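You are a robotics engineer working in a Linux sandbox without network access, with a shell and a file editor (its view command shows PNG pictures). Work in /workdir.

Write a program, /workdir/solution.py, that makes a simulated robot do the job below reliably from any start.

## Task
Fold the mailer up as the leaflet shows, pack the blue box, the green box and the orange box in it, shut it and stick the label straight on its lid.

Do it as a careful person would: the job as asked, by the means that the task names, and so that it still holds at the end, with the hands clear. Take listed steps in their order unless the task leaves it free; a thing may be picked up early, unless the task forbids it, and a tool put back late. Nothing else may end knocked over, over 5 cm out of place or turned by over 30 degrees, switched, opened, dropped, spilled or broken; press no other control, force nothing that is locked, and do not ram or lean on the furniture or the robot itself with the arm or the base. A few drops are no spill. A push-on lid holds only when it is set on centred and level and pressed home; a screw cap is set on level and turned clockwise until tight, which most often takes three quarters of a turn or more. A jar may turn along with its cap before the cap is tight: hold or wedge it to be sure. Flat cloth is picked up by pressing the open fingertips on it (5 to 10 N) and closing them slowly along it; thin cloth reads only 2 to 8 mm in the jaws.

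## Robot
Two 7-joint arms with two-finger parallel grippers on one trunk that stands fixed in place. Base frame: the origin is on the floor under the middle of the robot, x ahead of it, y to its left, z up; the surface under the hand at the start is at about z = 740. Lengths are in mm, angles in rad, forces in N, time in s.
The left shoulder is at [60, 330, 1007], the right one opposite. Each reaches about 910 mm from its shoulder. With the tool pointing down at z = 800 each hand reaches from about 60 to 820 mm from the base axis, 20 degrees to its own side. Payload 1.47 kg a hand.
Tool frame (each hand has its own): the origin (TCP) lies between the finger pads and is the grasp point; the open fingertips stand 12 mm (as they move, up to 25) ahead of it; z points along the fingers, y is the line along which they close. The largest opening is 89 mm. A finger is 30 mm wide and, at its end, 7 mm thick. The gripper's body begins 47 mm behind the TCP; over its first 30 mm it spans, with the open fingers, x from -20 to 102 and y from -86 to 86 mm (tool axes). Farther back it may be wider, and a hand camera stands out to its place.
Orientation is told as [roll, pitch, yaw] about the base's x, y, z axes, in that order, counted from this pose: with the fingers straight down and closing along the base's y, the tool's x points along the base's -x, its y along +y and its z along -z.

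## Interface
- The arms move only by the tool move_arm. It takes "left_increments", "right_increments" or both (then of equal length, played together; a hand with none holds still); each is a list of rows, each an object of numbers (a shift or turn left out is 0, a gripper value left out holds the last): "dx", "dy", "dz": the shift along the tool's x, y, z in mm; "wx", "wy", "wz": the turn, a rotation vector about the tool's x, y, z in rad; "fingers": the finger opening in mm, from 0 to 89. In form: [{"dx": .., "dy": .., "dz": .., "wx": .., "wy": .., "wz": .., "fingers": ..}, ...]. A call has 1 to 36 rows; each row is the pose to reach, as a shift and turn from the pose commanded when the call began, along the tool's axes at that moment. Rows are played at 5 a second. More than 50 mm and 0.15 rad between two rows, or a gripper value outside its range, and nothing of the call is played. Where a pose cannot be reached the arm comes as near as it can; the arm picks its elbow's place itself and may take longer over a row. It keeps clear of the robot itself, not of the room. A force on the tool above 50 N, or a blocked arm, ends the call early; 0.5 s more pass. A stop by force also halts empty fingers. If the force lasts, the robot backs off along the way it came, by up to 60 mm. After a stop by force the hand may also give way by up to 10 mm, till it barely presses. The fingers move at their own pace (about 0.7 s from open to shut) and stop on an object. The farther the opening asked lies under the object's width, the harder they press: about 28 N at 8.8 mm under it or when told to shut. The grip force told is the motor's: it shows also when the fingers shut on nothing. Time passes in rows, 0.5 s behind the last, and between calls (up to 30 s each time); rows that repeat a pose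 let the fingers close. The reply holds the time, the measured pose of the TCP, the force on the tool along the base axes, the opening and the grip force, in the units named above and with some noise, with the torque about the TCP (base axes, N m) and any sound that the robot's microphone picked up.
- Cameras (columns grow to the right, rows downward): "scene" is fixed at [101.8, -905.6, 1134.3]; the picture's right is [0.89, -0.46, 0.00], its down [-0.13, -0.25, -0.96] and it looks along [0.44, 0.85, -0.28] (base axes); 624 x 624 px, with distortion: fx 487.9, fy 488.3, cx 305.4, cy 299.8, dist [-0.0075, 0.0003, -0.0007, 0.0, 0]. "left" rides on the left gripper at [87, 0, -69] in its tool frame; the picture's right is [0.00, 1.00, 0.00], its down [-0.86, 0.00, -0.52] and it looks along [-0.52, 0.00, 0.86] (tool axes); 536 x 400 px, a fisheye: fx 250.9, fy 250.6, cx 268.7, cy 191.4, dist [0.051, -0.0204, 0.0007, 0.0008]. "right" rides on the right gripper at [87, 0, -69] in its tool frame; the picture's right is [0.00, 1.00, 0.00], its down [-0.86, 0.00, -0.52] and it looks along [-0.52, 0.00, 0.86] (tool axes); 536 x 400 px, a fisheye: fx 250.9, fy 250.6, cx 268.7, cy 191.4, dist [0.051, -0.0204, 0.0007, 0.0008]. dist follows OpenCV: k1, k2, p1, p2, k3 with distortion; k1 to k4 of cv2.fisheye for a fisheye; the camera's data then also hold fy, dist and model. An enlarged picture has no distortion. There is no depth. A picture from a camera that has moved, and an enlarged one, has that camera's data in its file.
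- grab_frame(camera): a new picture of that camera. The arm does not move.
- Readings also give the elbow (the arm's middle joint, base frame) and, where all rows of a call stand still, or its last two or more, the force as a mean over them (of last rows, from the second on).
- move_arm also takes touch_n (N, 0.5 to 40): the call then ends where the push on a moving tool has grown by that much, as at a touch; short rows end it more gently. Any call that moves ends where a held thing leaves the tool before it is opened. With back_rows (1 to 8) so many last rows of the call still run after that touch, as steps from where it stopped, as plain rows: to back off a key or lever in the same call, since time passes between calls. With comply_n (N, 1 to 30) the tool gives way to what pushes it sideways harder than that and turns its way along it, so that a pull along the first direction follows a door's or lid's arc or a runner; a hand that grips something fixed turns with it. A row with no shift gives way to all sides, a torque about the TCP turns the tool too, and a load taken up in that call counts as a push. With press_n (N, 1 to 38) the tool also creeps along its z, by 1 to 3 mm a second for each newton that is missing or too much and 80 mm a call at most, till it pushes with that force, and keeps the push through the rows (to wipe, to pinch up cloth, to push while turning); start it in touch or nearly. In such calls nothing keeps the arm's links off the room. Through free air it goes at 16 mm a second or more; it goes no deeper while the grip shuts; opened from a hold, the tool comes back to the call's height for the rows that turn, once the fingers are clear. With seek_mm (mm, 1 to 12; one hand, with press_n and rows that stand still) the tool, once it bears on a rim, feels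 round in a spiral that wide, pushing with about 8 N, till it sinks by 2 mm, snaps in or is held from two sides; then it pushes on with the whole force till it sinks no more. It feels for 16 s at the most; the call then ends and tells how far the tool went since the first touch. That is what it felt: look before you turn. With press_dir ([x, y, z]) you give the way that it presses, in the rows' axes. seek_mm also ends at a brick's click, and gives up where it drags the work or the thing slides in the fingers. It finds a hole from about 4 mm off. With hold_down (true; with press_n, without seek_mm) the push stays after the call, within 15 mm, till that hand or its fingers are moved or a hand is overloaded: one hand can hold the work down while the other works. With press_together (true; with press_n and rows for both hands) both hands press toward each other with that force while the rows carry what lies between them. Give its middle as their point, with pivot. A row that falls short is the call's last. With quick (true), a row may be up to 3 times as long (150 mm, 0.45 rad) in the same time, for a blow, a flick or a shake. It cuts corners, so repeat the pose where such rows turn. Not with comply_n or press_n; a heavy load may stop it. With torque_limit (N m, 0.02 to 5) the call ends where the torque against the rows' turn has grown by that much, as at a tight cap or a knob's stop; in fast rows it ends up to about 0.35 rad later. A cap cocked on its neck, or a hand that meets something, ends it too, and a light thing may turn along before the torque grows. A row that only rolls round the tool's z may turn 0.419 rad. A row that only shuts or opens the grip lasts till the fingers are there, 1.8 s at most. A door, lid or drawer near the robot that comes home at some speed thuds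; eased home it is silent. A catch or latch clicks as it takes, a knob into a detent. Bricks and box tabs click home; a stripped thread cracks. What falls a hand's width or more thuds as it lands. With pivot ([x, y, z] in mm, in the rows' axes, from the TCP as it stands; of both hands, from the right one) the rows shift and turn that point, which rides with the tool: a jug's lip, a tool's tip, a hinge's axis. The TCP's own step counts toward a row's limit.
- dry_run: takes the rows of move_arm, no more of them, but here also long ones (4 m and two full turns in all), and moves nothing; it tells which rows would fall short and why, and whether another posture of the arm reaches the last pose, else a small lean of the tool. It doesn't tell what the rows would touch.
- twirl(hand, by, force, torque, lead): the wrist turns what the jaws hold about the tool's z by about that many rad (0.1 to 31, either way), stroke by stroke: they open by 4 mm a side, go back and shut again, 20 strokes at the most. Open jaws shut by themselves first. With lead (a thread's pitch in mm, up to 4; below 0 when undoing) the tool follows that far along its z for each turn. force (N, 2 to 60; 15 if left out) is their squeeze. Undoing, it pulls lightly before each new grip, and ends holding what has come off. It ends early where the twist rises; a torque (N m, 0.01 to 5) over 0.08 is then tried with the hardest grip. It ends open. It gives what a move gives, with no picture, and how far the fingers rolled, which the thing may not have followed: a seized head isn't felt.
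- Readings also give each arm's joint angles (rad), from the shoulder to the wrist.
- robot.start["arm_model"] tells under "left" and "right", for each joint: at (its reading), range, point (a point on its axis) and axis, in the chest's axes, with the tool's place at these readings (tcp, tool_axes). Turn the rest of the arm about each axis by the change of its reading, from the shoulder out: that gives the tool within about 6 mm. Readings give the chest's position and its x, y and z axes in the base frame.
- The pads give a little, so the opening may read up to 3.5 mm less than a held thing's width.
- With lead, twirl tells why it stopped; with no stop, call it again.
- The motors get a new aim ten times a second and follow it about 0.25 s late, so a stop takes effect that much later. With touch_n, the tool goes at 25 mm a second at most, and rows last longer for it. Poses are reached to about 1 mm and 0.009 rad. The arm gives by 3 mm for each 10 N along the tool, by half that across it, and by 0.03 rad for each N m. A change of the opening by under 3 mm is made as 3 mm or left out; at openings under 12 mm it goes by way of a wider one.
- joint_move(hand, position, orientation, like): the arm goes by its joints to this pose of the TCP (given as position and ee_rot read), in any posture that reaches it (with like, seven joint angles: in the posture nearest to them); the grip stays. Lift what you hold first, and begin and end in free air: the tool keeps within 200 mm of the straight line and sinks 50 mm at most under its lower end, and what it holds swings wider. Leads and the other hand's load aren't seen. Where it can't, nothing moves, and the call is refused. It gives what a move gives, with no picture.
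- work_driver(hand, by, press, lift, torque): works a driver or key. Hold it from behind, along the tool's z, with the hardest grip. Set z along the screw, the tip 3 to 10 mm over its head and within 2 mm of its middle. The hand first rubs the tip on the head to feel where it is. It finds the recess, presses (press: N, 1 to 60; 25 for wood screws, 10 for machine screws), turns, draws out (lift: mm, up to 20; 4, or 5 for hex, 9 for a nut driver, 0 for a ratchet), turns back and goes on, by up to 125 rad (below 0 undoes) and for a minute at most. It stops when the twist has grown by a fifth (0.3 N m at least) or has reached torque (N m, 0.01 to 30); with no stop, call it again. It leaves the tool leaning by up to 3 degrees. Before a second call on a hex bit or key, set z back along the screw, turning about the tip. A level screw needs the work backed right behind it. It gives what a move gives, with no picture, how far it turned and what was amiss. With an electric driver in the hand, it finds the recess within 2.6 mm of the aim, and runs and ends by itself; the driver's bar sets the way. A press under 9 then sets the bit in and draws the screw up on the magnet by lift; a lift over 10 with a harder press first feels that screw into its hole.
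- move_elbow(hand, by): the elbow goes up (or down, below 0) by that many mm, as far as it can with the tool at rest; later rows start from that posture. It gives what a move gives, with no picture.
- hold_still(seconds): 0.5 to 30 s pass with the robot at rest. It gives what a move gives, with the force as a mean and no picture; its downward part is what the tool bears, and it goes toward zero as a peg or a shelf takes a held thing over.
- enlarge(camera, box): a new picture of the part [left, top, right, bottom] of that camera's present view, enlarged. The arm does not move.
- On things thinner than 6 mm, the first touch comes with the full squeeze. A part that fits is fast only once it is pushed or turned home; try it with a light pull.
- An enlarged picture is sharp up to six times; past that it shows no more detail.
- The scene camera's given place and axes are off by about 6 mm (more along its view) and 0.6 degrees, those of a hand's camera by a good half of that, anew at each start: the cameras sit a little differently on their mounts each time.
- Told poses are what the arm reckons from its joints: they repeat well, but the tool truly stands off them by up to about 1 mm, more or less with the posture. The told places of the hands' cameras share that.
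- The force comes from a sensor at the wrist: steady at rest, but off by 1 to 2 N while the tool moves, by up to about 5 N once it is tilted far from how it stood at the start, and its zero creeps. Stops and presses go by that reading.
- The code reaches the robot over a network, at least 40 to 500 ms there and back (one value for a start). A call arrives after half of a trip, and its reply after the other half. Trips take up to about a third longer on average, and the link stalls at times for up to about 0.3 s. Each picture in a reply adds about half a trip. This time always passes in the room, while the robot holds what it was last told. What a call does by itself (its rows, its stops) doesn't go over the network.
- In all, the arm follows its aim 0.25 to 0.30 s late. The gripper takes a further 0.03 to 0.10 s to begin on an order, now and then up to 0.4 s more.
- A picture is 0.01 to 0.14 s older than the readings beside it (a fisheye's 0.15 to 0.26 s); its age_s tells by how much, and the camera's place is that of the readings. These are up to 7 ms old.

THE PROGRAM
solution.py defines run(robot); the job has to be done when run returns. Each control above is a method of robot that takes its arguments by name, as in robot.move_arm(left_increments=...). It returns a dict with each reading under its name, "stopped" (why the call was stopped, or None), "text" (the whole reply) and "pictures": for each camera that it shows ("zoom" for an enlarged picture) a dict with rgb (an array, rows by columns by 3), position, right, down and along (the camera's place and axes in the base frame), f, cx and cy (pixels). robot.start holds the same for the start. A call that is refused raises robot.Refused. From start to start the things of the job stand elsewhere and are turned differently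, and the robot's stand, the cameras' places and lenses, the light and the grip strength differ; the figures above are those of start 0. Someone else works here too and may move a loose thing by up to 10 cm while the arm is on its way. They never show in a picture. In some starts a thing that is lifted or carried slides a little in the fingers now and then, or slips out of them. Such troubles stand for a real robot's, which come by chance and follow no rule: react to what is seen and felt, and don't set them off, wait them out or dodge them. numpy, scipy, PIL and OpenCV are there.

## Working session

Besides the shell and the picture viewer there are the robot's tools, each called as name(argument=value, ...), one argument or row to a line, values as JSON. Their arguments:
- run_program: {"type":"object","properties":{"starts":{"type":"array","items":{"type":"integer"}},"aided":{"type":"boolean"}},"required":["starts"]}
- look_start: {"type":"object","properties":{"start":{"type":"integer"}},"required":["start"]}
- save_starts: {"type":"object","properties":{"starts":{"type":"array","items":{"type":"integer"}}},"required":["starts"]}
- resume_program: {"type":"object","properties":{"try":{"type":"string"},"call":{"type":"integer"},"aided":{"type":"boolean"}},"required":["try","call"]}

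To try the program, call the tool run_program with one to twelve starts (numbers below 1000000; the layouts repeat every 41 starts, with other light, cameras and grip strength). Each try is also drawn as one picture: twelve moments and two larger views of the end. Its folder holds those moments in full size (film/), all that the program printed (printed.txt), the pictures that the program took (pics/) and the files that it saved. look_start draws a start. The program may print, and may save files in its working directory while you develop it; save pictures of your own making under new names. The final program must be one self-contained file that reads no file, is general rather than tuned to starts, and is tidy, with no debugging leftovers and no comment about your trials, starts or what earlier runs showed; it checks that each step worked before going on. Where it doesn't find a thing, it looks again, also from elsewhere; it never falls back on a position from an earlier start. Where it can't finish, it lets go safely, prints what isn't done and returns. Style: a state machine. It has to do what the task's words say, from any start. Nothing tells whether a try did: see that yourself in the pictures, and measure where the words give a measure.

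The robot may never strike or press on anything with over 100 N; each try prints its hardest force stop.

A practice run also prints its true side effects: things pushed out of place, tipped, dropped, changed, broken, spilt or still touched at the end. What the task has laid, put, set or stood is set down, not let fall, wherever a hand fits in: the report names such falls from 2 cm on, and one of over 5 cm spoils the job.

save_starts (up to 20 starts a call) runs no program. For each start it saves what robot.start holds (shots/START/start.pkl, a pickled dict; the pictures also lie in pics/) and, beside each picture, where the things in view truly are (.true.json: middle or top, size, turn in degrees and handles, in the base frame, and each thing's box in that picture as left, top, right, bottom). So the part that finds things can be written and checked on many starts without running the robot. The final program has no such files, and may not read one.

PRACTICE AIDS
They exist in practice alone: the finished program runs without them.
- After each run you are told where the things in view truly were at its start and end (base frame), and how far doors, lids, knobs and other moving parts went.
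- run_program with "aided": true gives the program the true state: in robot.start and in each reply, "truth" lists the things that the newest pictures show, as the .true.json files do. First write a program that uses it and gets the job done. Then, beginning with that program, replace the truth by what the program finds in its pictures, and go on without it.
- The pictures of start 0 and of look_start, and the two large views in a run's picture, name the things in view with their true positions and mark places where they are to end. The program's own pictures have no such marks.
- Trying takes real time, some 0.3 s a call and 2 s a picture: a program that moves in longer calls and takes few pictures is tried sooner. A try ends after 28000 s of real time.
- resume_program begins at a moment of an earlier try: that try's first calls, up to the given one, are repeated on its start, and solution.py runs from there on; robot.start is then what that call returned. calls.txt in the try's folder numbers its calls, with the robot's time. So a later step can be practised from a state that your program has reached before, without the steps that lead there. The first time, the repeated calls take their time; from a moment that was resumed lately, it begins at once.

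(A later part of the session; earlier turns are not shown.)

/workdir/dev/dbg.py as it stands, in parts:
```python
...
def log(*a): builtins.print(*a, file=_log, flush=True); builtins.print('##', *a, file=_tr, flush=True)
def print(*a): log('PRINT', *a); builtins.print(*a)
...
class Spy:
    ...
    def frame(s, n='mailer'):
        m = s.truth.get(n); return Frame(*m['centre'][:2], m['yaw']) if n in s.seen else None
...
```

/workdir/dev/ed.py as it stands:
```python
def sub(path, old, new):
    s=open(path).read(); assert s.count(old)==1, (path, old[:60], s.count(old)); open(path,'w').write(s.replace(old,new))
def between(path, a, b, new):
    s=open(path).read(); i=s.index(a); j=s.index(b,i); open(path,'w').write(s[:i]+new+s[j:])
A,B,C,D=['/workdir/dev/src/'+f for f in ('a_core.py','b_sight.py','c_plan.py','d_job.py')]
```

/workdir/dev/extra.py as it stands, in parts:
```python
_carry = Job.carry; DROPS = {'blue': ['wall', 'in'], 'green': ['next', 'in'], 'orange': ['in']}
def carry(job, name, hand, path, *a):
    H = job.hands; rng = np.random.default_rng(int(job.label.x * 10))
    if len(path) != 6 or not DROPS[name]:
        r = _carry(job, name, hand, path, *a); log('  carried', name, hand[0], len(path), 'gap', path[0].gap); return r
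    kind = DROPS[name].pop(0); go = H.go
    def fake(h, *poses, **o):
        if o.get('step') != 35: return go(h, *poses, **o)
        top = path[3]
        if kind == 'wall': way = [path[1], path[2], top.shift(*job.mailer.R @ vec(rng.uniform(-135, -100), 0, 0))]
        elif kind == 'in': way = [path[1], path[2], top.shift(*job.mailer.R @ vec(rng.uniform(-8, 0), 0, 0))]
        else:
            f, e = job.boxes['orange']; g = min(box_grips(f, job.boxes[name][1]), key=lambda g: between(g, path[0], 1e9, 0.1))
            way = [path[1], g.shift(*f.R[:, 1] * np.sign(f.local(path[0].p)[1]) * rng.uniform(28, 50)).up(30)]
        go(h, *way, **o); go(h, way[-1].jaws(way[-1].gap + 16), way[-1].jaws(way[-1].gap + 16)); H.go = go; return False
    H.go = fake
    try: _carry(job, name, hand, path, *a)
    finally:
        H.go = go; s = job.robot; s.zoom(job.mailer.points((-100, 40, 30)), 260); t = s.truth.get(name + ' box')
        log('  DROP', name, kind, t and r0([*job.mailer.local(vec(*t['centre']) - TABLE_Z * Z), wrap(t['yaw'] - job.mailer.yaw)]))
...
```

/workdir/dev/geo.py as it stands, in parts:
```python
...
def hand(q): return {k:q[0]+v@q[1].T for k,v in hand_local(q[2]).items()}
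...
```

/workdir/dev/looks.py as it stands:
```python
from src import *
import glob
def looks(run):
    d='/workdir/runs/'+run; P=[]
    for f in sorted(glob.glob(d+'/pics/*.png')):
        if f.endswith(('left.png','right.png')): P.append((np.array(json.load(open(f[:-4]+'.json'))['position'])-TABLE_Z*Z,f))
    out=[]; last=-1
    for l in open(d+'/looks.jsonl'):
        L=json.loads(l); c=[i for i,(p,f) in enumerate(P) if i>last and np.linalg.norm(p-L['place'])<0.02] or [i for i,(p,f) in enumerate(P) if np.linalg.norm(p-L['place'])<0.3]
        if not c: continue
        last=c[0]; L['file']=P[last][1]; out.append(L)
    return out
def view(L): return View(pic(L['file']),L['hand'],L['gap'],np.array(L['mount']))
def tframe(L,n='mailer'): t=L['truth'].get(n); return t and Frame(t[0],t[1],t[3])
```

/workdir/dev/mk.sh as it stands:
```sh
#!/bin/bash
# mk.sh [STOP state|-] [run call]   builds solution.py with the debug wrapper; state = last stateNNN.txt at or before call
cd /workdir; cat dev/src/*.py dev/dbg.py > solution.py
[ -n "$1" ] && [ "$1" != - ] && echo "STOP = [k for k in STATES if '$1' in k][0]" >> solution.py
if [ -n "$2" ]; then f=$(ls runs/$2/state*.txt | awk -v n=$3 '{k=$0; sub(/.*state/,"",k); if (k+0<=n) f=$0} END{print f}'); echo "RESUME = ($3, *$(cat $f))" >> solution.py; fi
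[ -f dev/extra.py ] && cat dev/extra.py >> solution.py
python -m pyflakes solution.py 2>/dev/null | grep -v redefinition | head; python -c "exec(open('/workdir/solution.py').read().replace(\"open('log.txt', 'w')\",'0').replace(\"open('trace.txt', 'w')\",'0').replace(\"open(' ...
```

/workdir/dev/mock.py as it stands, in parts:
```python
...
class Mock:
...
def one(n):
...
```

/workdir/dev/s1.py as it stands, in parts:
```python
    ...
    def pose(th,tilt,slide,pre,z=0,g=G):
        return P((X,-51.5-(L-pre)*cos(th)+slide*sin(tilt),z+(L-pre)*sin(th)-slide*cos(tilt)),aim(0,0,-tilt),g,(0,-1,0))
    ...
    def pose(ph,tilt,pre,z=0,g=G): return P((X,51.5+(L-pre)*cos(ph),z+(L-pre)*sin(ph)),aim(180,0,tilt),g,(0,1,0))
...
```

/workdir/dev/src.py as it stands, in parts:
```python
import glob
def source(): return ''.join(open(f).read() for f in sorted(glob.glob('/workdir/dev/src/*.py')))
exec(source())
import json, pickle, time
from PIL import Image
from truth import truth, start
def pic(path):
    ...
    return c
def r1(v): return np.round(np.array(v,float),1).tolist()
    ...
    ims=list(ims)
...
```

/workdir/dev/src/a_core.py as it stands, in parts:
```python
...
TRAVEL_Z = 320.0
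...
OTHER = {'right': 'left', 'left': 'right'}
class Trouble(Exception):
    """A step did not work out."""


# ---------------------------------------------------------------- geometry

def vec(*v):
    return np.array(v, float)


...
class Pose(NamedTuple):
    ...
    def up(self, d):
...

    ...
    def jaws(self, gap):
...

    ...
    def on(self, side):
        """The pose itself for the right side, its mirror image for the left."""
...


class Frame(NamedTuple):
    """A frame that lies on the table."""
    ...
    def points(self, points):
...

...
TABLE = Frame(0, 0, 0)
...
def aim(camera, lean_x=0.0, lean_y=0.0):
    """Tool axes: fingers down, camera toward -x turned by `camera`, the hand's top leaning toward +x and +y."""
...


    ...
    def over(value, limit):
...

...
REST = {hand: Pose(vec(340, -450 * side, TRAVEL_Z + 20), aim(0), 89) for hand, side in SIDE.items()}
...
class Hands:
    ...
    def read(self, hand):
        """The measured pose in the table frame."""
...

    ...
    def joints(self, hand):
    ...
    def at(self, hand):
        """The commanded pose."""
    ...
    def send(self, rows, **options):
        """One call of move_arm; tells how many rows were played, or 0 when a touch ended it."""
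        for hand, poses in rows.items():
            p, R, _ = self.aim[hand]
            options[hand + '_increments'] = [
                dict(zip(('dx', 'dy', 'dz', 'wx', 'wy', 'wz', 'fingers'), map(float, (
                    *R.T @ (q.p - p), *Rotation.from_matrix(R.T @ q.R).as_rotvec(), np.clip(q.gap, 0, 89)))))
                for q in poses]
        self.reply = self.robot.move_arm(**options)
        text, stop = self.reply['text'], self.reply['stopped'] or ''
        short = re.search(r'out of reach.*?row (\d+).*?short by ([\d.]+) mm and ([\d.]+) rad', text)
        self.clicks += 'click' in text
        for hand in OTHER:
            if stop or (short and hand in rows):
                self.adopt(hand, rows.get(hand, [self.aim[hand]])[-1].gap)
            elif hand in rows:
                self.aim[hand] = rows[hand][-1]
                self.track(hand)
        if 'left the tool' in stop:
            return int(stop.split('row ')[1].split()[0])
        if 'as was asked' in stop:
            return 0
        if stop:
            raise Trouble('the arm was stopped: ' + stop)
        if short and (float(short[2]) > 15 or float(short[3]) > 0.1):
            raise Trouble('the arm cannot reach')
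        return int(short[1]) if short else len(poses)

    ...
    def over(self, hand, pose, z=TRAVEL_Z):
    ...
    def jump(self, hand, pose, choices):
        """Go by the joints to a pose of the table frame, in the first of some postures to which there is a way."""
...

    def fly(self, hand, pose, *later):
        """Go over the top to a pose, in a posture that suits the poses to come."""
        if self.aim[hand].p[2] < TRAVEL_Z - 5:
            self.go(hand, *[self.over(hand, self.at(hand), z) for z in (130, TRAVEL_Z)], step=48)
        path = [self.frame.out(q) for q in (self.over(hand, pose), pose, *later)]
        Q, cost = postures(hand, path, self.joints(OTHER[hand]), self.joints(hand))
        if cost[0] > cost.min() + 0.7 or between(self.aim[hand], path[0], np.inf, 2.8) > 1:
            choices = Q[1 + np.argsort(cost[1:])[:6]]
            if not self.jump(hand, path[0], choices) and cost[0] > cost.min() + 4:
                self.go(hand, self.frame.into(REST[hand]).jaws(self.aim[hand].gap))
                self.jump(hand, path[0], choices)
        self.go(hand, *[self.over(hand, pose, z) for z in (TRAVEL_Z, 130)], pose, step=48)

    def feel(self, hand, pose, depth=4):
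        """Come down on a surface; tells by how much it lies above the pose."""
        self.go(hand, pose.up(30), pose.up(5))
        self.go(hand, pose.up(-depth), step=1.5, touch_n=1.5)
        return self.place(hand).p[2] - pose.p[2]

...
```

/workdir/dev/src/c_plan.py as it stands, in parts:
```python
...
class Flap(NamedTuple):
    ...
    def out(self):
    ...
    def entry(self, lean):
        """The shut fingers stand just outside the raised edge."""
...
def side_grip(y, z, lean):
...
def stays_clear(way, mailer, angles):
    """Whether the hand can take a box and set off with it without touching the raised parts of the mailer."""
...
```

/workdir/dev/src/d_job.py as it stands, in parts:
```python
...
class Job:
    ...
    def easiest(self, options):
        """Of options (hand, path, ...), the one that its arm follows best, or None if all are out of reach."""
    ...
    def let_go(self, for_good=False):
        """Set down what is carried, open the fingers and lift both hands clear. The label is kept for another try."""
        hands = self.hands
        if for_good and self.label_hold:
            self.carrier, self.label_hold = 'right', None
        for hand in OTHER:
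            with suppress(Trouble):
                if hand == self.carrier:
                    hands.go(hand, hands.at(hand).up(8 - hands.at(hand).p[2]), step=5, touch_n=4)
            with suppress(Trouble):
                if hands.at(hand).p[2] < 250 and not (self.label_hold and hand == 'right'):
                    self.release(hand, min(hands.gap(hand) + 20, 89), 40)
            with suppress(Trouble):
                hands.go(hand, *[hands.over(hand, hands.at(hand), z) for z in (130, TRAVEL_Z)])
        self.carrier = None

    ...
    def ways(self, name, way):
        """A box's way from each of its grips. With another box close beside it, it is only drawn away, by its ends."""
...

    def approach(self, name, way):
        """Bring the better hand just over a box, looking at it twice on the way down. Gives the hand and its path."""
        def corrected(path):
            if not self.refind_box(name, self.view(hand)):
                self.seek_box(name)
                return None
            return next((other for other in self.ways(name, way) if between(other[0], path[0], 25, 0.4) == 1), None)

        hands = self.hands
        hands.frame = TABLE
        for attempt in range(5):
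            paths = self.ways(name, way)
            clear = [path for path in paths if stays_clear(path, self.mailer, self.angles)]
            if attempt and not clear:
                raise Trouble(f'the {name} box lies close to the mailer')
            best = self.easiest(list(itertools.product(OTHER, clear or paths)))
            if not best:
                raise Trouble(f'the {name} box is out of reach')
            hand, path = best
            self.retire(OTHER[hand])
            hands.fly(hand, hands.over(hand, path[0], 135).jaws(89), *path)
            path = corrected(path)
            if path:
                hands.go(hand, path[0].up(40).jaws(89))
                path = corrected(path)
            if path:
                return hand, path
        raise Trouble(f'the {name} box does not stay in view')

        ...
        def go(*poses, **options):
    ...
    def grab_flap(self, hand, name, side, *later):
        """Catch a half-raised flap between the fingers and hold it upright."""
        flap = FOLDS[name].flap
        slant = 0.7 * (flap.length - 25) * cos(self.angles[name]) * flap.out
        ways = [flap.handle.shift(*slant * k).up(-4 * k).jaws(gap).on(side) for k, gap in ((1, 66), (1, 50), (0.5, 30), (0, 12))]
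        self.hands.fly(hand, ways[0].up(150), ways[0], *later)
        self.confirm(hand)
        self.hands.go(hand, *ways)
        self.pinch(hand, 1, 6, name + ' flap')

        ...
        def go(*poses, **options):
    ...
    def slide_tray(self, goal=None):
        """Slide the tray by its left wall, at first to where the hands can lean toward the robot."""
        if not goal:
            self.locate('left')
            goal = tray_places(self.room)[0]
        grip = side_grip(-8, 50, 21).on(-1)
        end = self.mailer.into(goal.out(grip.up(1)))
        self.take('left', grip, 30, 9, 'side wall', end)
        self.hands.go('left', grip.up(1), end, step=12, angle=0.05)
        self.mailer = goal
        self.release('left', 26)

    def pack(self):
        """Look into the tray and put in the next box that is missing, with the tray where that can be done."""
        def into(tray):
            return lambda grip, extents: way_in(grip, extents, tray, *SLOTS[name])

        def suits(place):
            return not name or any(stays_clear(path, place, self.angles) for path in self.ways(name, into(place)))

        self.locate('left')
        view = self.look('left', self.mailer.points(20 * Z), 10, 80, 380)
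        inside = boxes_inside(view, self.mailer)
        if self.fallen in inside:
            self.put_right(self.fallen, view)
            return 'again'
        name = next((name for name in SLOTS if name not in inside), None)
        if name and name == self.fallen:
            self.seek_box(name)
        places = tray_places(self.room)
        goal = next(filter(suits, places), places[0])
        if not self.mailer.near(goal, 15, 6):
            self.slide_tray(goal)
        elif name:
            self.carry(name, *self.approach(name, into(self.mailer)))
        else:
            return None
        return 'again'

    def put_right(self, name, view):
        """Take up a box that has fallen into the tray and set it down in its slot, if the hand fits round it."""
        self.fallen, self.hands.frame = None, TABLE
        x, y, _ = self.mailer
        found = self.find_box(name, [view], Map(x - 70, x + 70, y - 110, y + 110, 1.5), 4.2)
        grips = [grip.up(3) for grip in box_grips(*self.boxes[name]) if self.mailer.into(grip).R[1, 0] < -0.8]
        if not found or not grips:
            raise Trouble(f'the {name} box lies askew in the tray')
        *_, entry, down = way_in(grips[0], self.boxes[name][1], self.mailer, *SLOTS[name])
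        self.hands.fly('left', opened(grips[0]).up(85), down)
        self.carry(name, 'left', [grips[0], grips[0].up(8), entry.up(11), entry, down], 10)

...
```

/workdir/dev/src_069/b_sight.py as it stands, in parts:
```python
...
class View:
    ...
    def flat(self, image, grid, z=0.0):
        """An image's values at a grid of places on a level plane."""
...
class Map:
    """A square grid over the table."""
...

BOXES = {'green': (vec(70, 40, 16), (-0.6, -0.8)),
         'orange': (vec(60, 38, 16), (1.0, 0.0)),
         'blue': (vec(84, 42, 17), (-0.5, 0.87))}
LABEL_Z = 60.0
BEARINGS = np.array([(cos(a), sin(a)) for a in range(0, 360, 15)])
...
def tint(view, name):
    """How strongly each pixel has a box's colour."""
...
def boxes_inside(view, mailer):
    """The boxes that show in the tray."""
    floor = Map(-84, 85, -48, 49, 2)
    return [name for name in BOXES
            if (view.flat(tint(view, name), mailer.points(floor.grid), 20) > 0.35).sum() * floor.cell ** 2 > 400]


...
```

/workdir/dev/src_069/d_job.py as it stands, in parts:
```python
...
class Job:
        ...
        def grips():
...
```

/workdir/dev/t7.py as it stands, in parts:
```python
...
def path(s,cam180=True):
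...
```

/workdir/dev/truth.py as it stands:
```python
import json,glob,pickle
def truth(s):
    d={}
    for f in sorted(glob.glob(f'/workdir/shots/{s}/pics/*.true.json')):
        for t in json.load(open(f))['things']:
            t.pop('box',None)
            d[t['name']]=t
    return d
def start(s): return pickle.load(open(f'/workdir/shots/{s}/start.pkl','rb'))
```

View /workdir/dev/o.png

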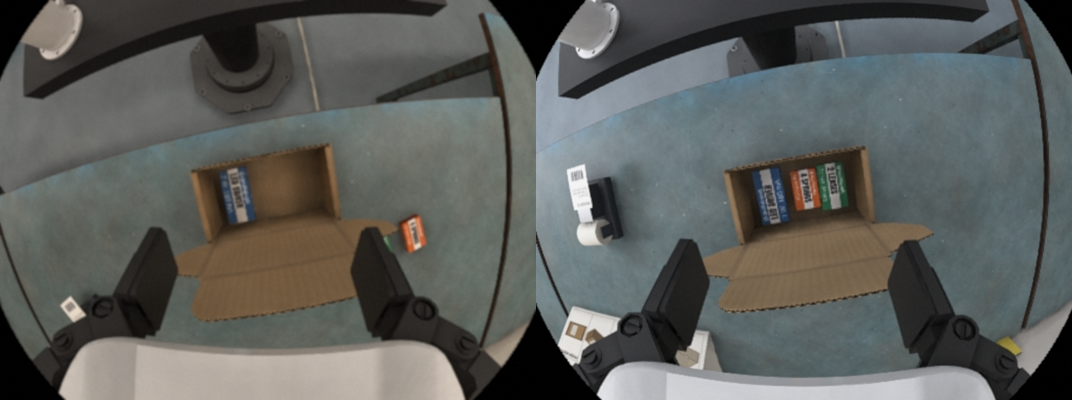

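```bash
cd /workdir/dev; python - <<'E'
from ed import *
sub(B,'''BOXES = {'green': (vec(70, 40, 16), (-0.6, -0.8)),
         'orange': (vec(60, 38, 16), (1.0, 0.0)),
         'blue': (vec(84, 42, 17), (-0.5, 0.87))}''','''BOXES = {'green': (vec(70, 40, 16), (-0.6, -0.8)),
         'orange': (vec(60, 38, 16), (1.0, 0.0)),
         'blue': (vec(84, 42, 17), (-0.5, 0.87))}
TINT_ON_CARD = {'green': 0.3, 'orange': 0.38, 'blue': 0.15}''')
sub(B,'''    return [name for name in BOXES
            if (view.flat(tint(view, name), mailer.points(floor.grid), 20) > 0.35).sum() * floor.cell ** 2 > 400]''',
'''    return [name for name, level in TINT_ON_CARD.items()
            if (view.flat(tint(view, name), mailer.points(floor.grid), 20) > level).sum() * floor.cell ** 2 > 400]''')
sub(D,"self.hands.fly(hand, ways[0].up(150), ways[0], *later)","self.hands.fly(hand, self.hands.over(hand, ways[0], 220), ways[0], *later)")
between(D,'''            paths = self.ways(name, way)
            clear =''','''            hand, path = best
''','''            best = self.best_way(name, way, self.mailer)
            if attempt and not best:
                raise Trouble(f'the {name} box lies close to the mailer')
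            best = best or self.easiest(list(itertools.product(OTHER, self.ways(name, way))))
            if not best:
                raise Trouble(f'the {name} box is out of reach')
''')
sub(D,'''    def approach(self, name, way):''','''    def best_way(self, name, way, mailer):
        """The hand and the path for a box that keep clear of the mailer at some place; None if there are none."""
        self.hands.frame = TABLE
        paths = [path for path in self.ways(name, way) if stays_clear(path, mailer, self.angles)]
        return self.easiest(list(itertools.product(OTHER, paths))) if paths else None

    def approach(self, name, way):''')
sub(D,'''        hands = self.hands
        hands.frame = TABLE
        for attempt''','''        hands = self.hands
        for attempt''')
sub(D,'''        def suits(place):
            return not name or any(stays_clear(path, place, self.angles) for path in self.ways(name, into(place)))

''','')
sub(D,"goal = next(filter(suits, places), places[0])","goal = next((place for place in places if not name or self.best_way(name, into(place), place)), places[0])")
sub(D,'''        grip = side_grip(-8, 50, 21).on(-1)
''','''        self.hands.frame, grip = self.mailer, side_grip(-8, 50, 21).on(-1)
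''')
sub(D,"[grips[0], grips[0].up(8), entry.up(11), entry, down], 10)","[grips[0], grips[0].up(35), entry.up(38), entry, down], 10)")
E
python - <<'E'
from looks import *
import glob
lo={n:[] for n in BOXES}; hi={n:[] for n in BOXES}
for r in sorted(glob.glob('/workdir/runs/070_start*'))+sorted(glob.glob('/workdir/runs/068_start*')):
    r=r.split('/')[-1]
    for L in looks(r):
        if L['by'][-3:]!=['pack','look','view']: continue
        v=view(L); m=Frame(*L['guess']); floor=Map(-84,85,-48,49,2)
        for n in BOXES:
            a=int((v.flat(tint(v,n),m.points(floor.grid),20)>TINT_ON_CARD[n]).sum()*4); (hi if a>400 else lo)[n].append(a)
for n in BOXES: print(n,sorted(lo[n])[-5:],sorted(hi[n])[:5])
E
(OMP_NUM_THREADS=1 python mock.py > /tmp/mock.txt 2>&1 &) ; sleep 1; grep -n "rise\|thud" /workdir/runs/070_start26/trace.txt | head -0; grep "carry" /workdir/runs/070_start27/trace.txt | tail -12 | cut -c1-150
```

```text
green [0, 0, 0, 0, 0] [1632, 1636, 1640, 1680, 1696]
orange [0, 0, 0, 0, 0] [1452, 1512, 1520, 1556, 1568]
blue [0, 0, 0, 0, 0] [1948, 1992, 2036, 2036, 2040]
#663 t1381 m carry:1419 l* p[457.0, 139.1, 137.0] F[-1, 0, 0] g30.5/0 r p[339.5, -450.1, 340.5] F[0, 0, -1] g88.8/0 heard: thud stopped in row 34 (lef
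#664 t1383 m carry:1419 l* p[457.2, 34.0, 137.1] F[-1, 0, -1] g30.5/0 r* p[339.4, -450.2, 340.5] F[0, 0, -1] g88.8/0
#665 t1384 m carry:1419 l* p[456.1, 34.6, 137.9] F[-1, 0, -1] g46.3/0 r p[339.5, -450.2, 340.5] F[0, 0, -1] g88.8/0
#694 t1436 m carry:1413 l* p[459.6, 203.8, 67.5] F[-1, 0, 0] g53.5/0 r p[339.3, -450.3, 340.5] F[0, 0, 0] g88.8/0
#695 t1438 m carry:1414 l* p[458.9, 204.0, 27.1] F[-1, -1, 0] g53.5/0 r p[339.4, -450.3, 340.5] F[0, 0, 0] g88.8/0
#696 t1440 m carry:1416 l* p[458.8, 203.8, 27.5] F[-1, -1, 0] g37.2/26 r p[339.3, -450.3, 340.5] F[0, 0, 0] g88.8/0
#697 t1444 m carry:1419 l* p[456.7, 29.7, 138.2] F[-1, 0, -1] g37.2/26 r p[339.4, -450.5, 340.5] F[0, 0, -1] g88.8/0
#698 t1449 m carry:1420 l* p[456.6, 29.4, 36.8] F[-1, -1, 0] g37.2/26 r p[339.5, -450.4, 340.4] F[0, 0, 0] g88.8/0 stopped in row 21 (left hand): the 
#699 t1450 m carry:1426 l* p[457.4, 30.3, 36.8] F[-1, 0, -1] g37.2/26 r p[339.5, -450.3, 340.4] F[0, 0, -1] g88.8/0
#700 t1451 m carry:1427 l* p[457.5, 30.2, 36.7] F[-1, 0, 0] g37.2/26 r p[339.5, -450.4, 340.4] F[0, 0, -1] g88.8/0 stopped in row 2 (left hand): the f
#701 t1453 m carry:1429 l* p[457.4, 30.6, 36.6] F[-1, -1, 0] g45.1/0 r p[339.5, -450.4, 340.4] F[0, 0, 0] g88.8/0
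#702 t1454 m carry:1432 l* p[448.1, 31.0, 129.9] F[-1, -1, 0] g45.1/0 r p[339.5, -450.4, 340.4] F[0, 0, -1] g88.8/0
```

```bash
sleep 575; cat /tmp/mock.txt | wc -l
```

```text
36
```

```bash
sleep 200; sed -E 's/cpu[0-9]+ +//; s/\[[-0-9. ]+\]//g' /tmp/mock.txt | cut -c1-200
```

```text
0 t1003 n426 jm65 approach:1398 left short 32 ; [-0.9, 0.3]
1 t1017 n428 jm64 approach:1398 left short 9 ; [-0.9, 0.5]
2 t1026 n434 jm71 approach:1398 left short 9 ; [0.0, -1.0]
3 t1022 n432 jm67 [0.0, 1.0]
4 t998 n426 jm66 approach:1398 left short 23 ; [0.0, -1.0]
5 t1027 n431 jm66 [0.0, -1.0]
6 t1021 n433 jm68 approach:1398 left short 9 ; [0.7, -0.7]
7 t1011 n428 jm66 [0.0, -1.0]
8 t1011 n427 jm65 approach:1398 left short 9 ; [-0.9, 0.5]
9 t1010 n430 jm67 approach:1398 left short 9 ; [0.0, -1.0]
10 t985 n415 jm66 fold:1467 arms 6; fold:1483 arms 7; fold:1484 arms 2; [0.4, -0.9]
11 t1023 n432 jm68 approach:1398 left short 9 ; [-0.9, 0.5]
12 t995 n424 jm64 approach:1398 left short 25 ; [-0.9, 0.5]
13 t1017 n431 jm67 approach:1398 left short 13 ; [0.4, -0.9]
14 t1020 n431 jm67 [-0.9, 0.3]
15 t973 n413 jm65 approach:1398 left short 10 ; [0.0, -1.0]
16 t1000 n420 jm70 fold_front_ear:1550 arms 9; [-0.9, 0.5]
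17 t1014 n428 jm65 approach:1398 left short 10 ; [-0.9, 0.5]
18 t977 n412 jm63 pack:1658 left short 50 ; [0.0, -1.0]
19 t1030 n432 jm66 approach:1398 left short 9 ; [-0.9, 0.5]
20 t978 n416 jm66 approach:1398 left short 3 ; [-0.4, -0.9]
21 t1005 n425 jm63 [-0.9, 0.5]
22 t1013 n429 jm66 approach:1398 left short 3 ; [-0.9, 0.5]
23 t986 n415 jm64 approach:1398 left short 6 ; [0.0, 1.0]
24 t1021 n433 jm69 [0.7, -0.7]
25 t980 n414 jm64 [0.4, -0.9]
26 t1010 n427 jm64 [-0.9, 0.3]
27 t1006 n426 jm65 [0.7, -0.7]
28 t1018 n429 jm64 approach:1398 left short 3 ; [-0.9, 0.5]
29 t1020 n431 jm69 approach:1398 left short 5 ; [-0.9, 0.3]
30 t1021 n432 jm69 [-0.9, 0.3]
31 t1023 n432 jm68 [-0.9, 0.3]
32 t1009 n428 jm64 approach:1398 left short 13 ; [-0.9, 0.3]
33 t1013 n428 jm65 approach:1398 left short 11 ; [0.7, -0.7]
34 t1008 n427 jm66 approach:1398 left short 9 ; [0.7, -0.7]
35 t1020 n432 jm67 approach:1398 left short 9 ; [0.0, 1.0]
36 t1018 n428 jm64 [-0.9, 0.5]
37 t1000 n429 jm68 approach:1398 left short 9 ; fold:1467 arms 5; seek_label:1279 right short 6 ; [0.0, -1.0]
38 t1011 n430 jm67 approach:1398 left short 9 ; [0.4, -0.9]
39 t1008 n430 jm68 approach:1398 left short 5 ; [-0.9, 0.5]
```

```bash
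cd /workdir/dev; cat src/*.py | sed -n '1398p;1658p'; cat > /tmp/dbgm.py <<'E'
import sys; sys.path.insert(0,'/workdir/dev'); sys.argv=['x']
import mock, src as M, numpy as np, traceback
from src import r1
say=mock.Mock.say
def s2(s,key,*a):
    if key not in s.seen: print(key,a,[f.name+':%d'%f.lineno for f in traceback.extract_stack()][-8:-2], r1(s.P['left'].p), 'LAST',LAST[-1:])
    say(s,key,*a)
mock.Mock.say=s2
LAST=[]
P=M.postures
def postures(hand,path,other,now=None):
    Q,c=P(hand,path,other,now)
    if now is not None: LAST.append((r1(now),r1(Q[0]),round(c[0],1),round(c.min(),1),r1(Q[c.argmin()]),[r1(q.p) for q in path[:3]]))
    return Q,c
M.postures=postures
mock.one(int(sys.argv[1]) if len(sys.argv)>1 else int(__import__('os').environ['S']))
E
for s in 0 18; do S=$s OMP_NUM_THREADS=1 python /tmp/dbgm.py & done; wait
```

```text
            hands.fly(hand, hands.over(hand, path[0], 135).jaws(89), *path)
        self.locate('left')
('pack:1658', 'left', 'short') (50, array([ 0.4,  0.7,  0.8,  1. ,  2.3, -1.6,  1. ])) ['locate:1206', 'look:1178', 'fly:415', 'go:379', 'play:368', 'send:338'] [448.7, 57.5, 320.0] LAST [([0.5, 0.4, 0.2, 1.3, 0.1, 1.8, -2.7], [0.3, -1.0, -0.5, 2.5, -0.4, 1.4, -3.0], np.float64(26.7), np.float64(1.4), [-2.3, 0.6, 2.3, 2.1, 2.7, -1.3, 0.2], [[331.0, 449.8, 320.0], [331.0, 449.8, 135.0], [331.0, 449.8, 27.4]])]
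('approach:1398', 'left', 'short') (32, array([-1.4, -0. ,  1.4,  1.8,  0. ,  1.1, -3. ])) ['clear:1360', 'approach:1398', 'fly:415', 'go:379', 'play:368', 'send:338'] [586.7, 320.0, 320.0] LAST [([0.5, -0.5, -0.3, 2.2, -0.1, 1.4, -2.9], [0.4, 0.3, -0.3, 1.4, -0.1, 1.4, -1.6], np.float64(4.4), np.float64(0.0), [-0.3, 0.4, 0.6, 1.3, -0.4, 1.5, -1.4], [[632.1, 284.1, 320.0], [632.1, 284.1, 135.0], [632.1, 284.1, 27.6]])]
```

```bash
cd /workdir/dev; python - <<'E'
from ed import *
sub(A,'''    """A step did not work out."""
''','''    """A step did not work out."""


class OutOfReach(Trouble):
    """An arm fell well short of a pose."""
''')
sub(A,"raise Trouble('the arm cannot reach')","raise OutOfReach('the arm cannot reach')")
between(A,'    def fly(','    def feel(','''    def rise(self, hand):
        if self.aim[hand].p[2] < TRAVEL_Z - 5:
            with suppress(OutOfReach):
                self.go(hand, *[self.over(hand, self.at(hand), z) for z in (130, TRAVEL_Z)], step=48)

    def fly(self, hand, pose, *later, afresh=False):
        """Go over the top to a pose, in a posture that suits the poses to come."""
        self.rise(hand)
        path = [self.frame.out(q) for q in (self.over(hand, pose), pose, *later)]
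        Q, cost = postures(hand, path, self.joints(OTHER[hand]), self.joints(hand))
        if afresh or cost[0] > cost.min() + 0.7 or between(self.aim[hand], path[0], np.inf, 2.8) > 1:
            choices = Q[1 + np.argsort(cost[1:])[:6]]
            if not self.jump(hand, path[0], choices) and (afresh or cost[0] > cost.min() + 4):
                with suppress(OutOfReach):
                    self.go(hand, self.frame.into(REST[hand]).jaws(self.aim[hand].gap))
                self.jump(hand, path[0], choices)
        try:
            self.go(hand, *[self.over(hand, pose, z) for z in (TRAVEL_Z, 130)], pose, step=48)
        except OutOfReach:
            if afresh:
                raise
            self.fly(hand, pose, *later, afresh=True)

''')
sub(D,'''                hands.go(hand, *[hands.over(hand, hands.at(hand), z) for z in (130, TRAVEL_Z)])
''','''                hands.rise(hand)
''')
s=open('extra.py').read().replace("{'blue': ['wall', 'in'], 'green': ['next', 'in'], 'orange': ['in']}","{'blue': [], 'green': ['in'], 'orange': []}")
s=s.replace("r = _carry(job, name, hand, path, *a); log('  carried', name, hand[0], len(path), 'gap', path[0].gap); return r","return _carry(job, name, hand, path, *a)")
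open('extra.py','w').write(s)
E
cd ..; dev/mk.sh
```

```text
(no output)
```

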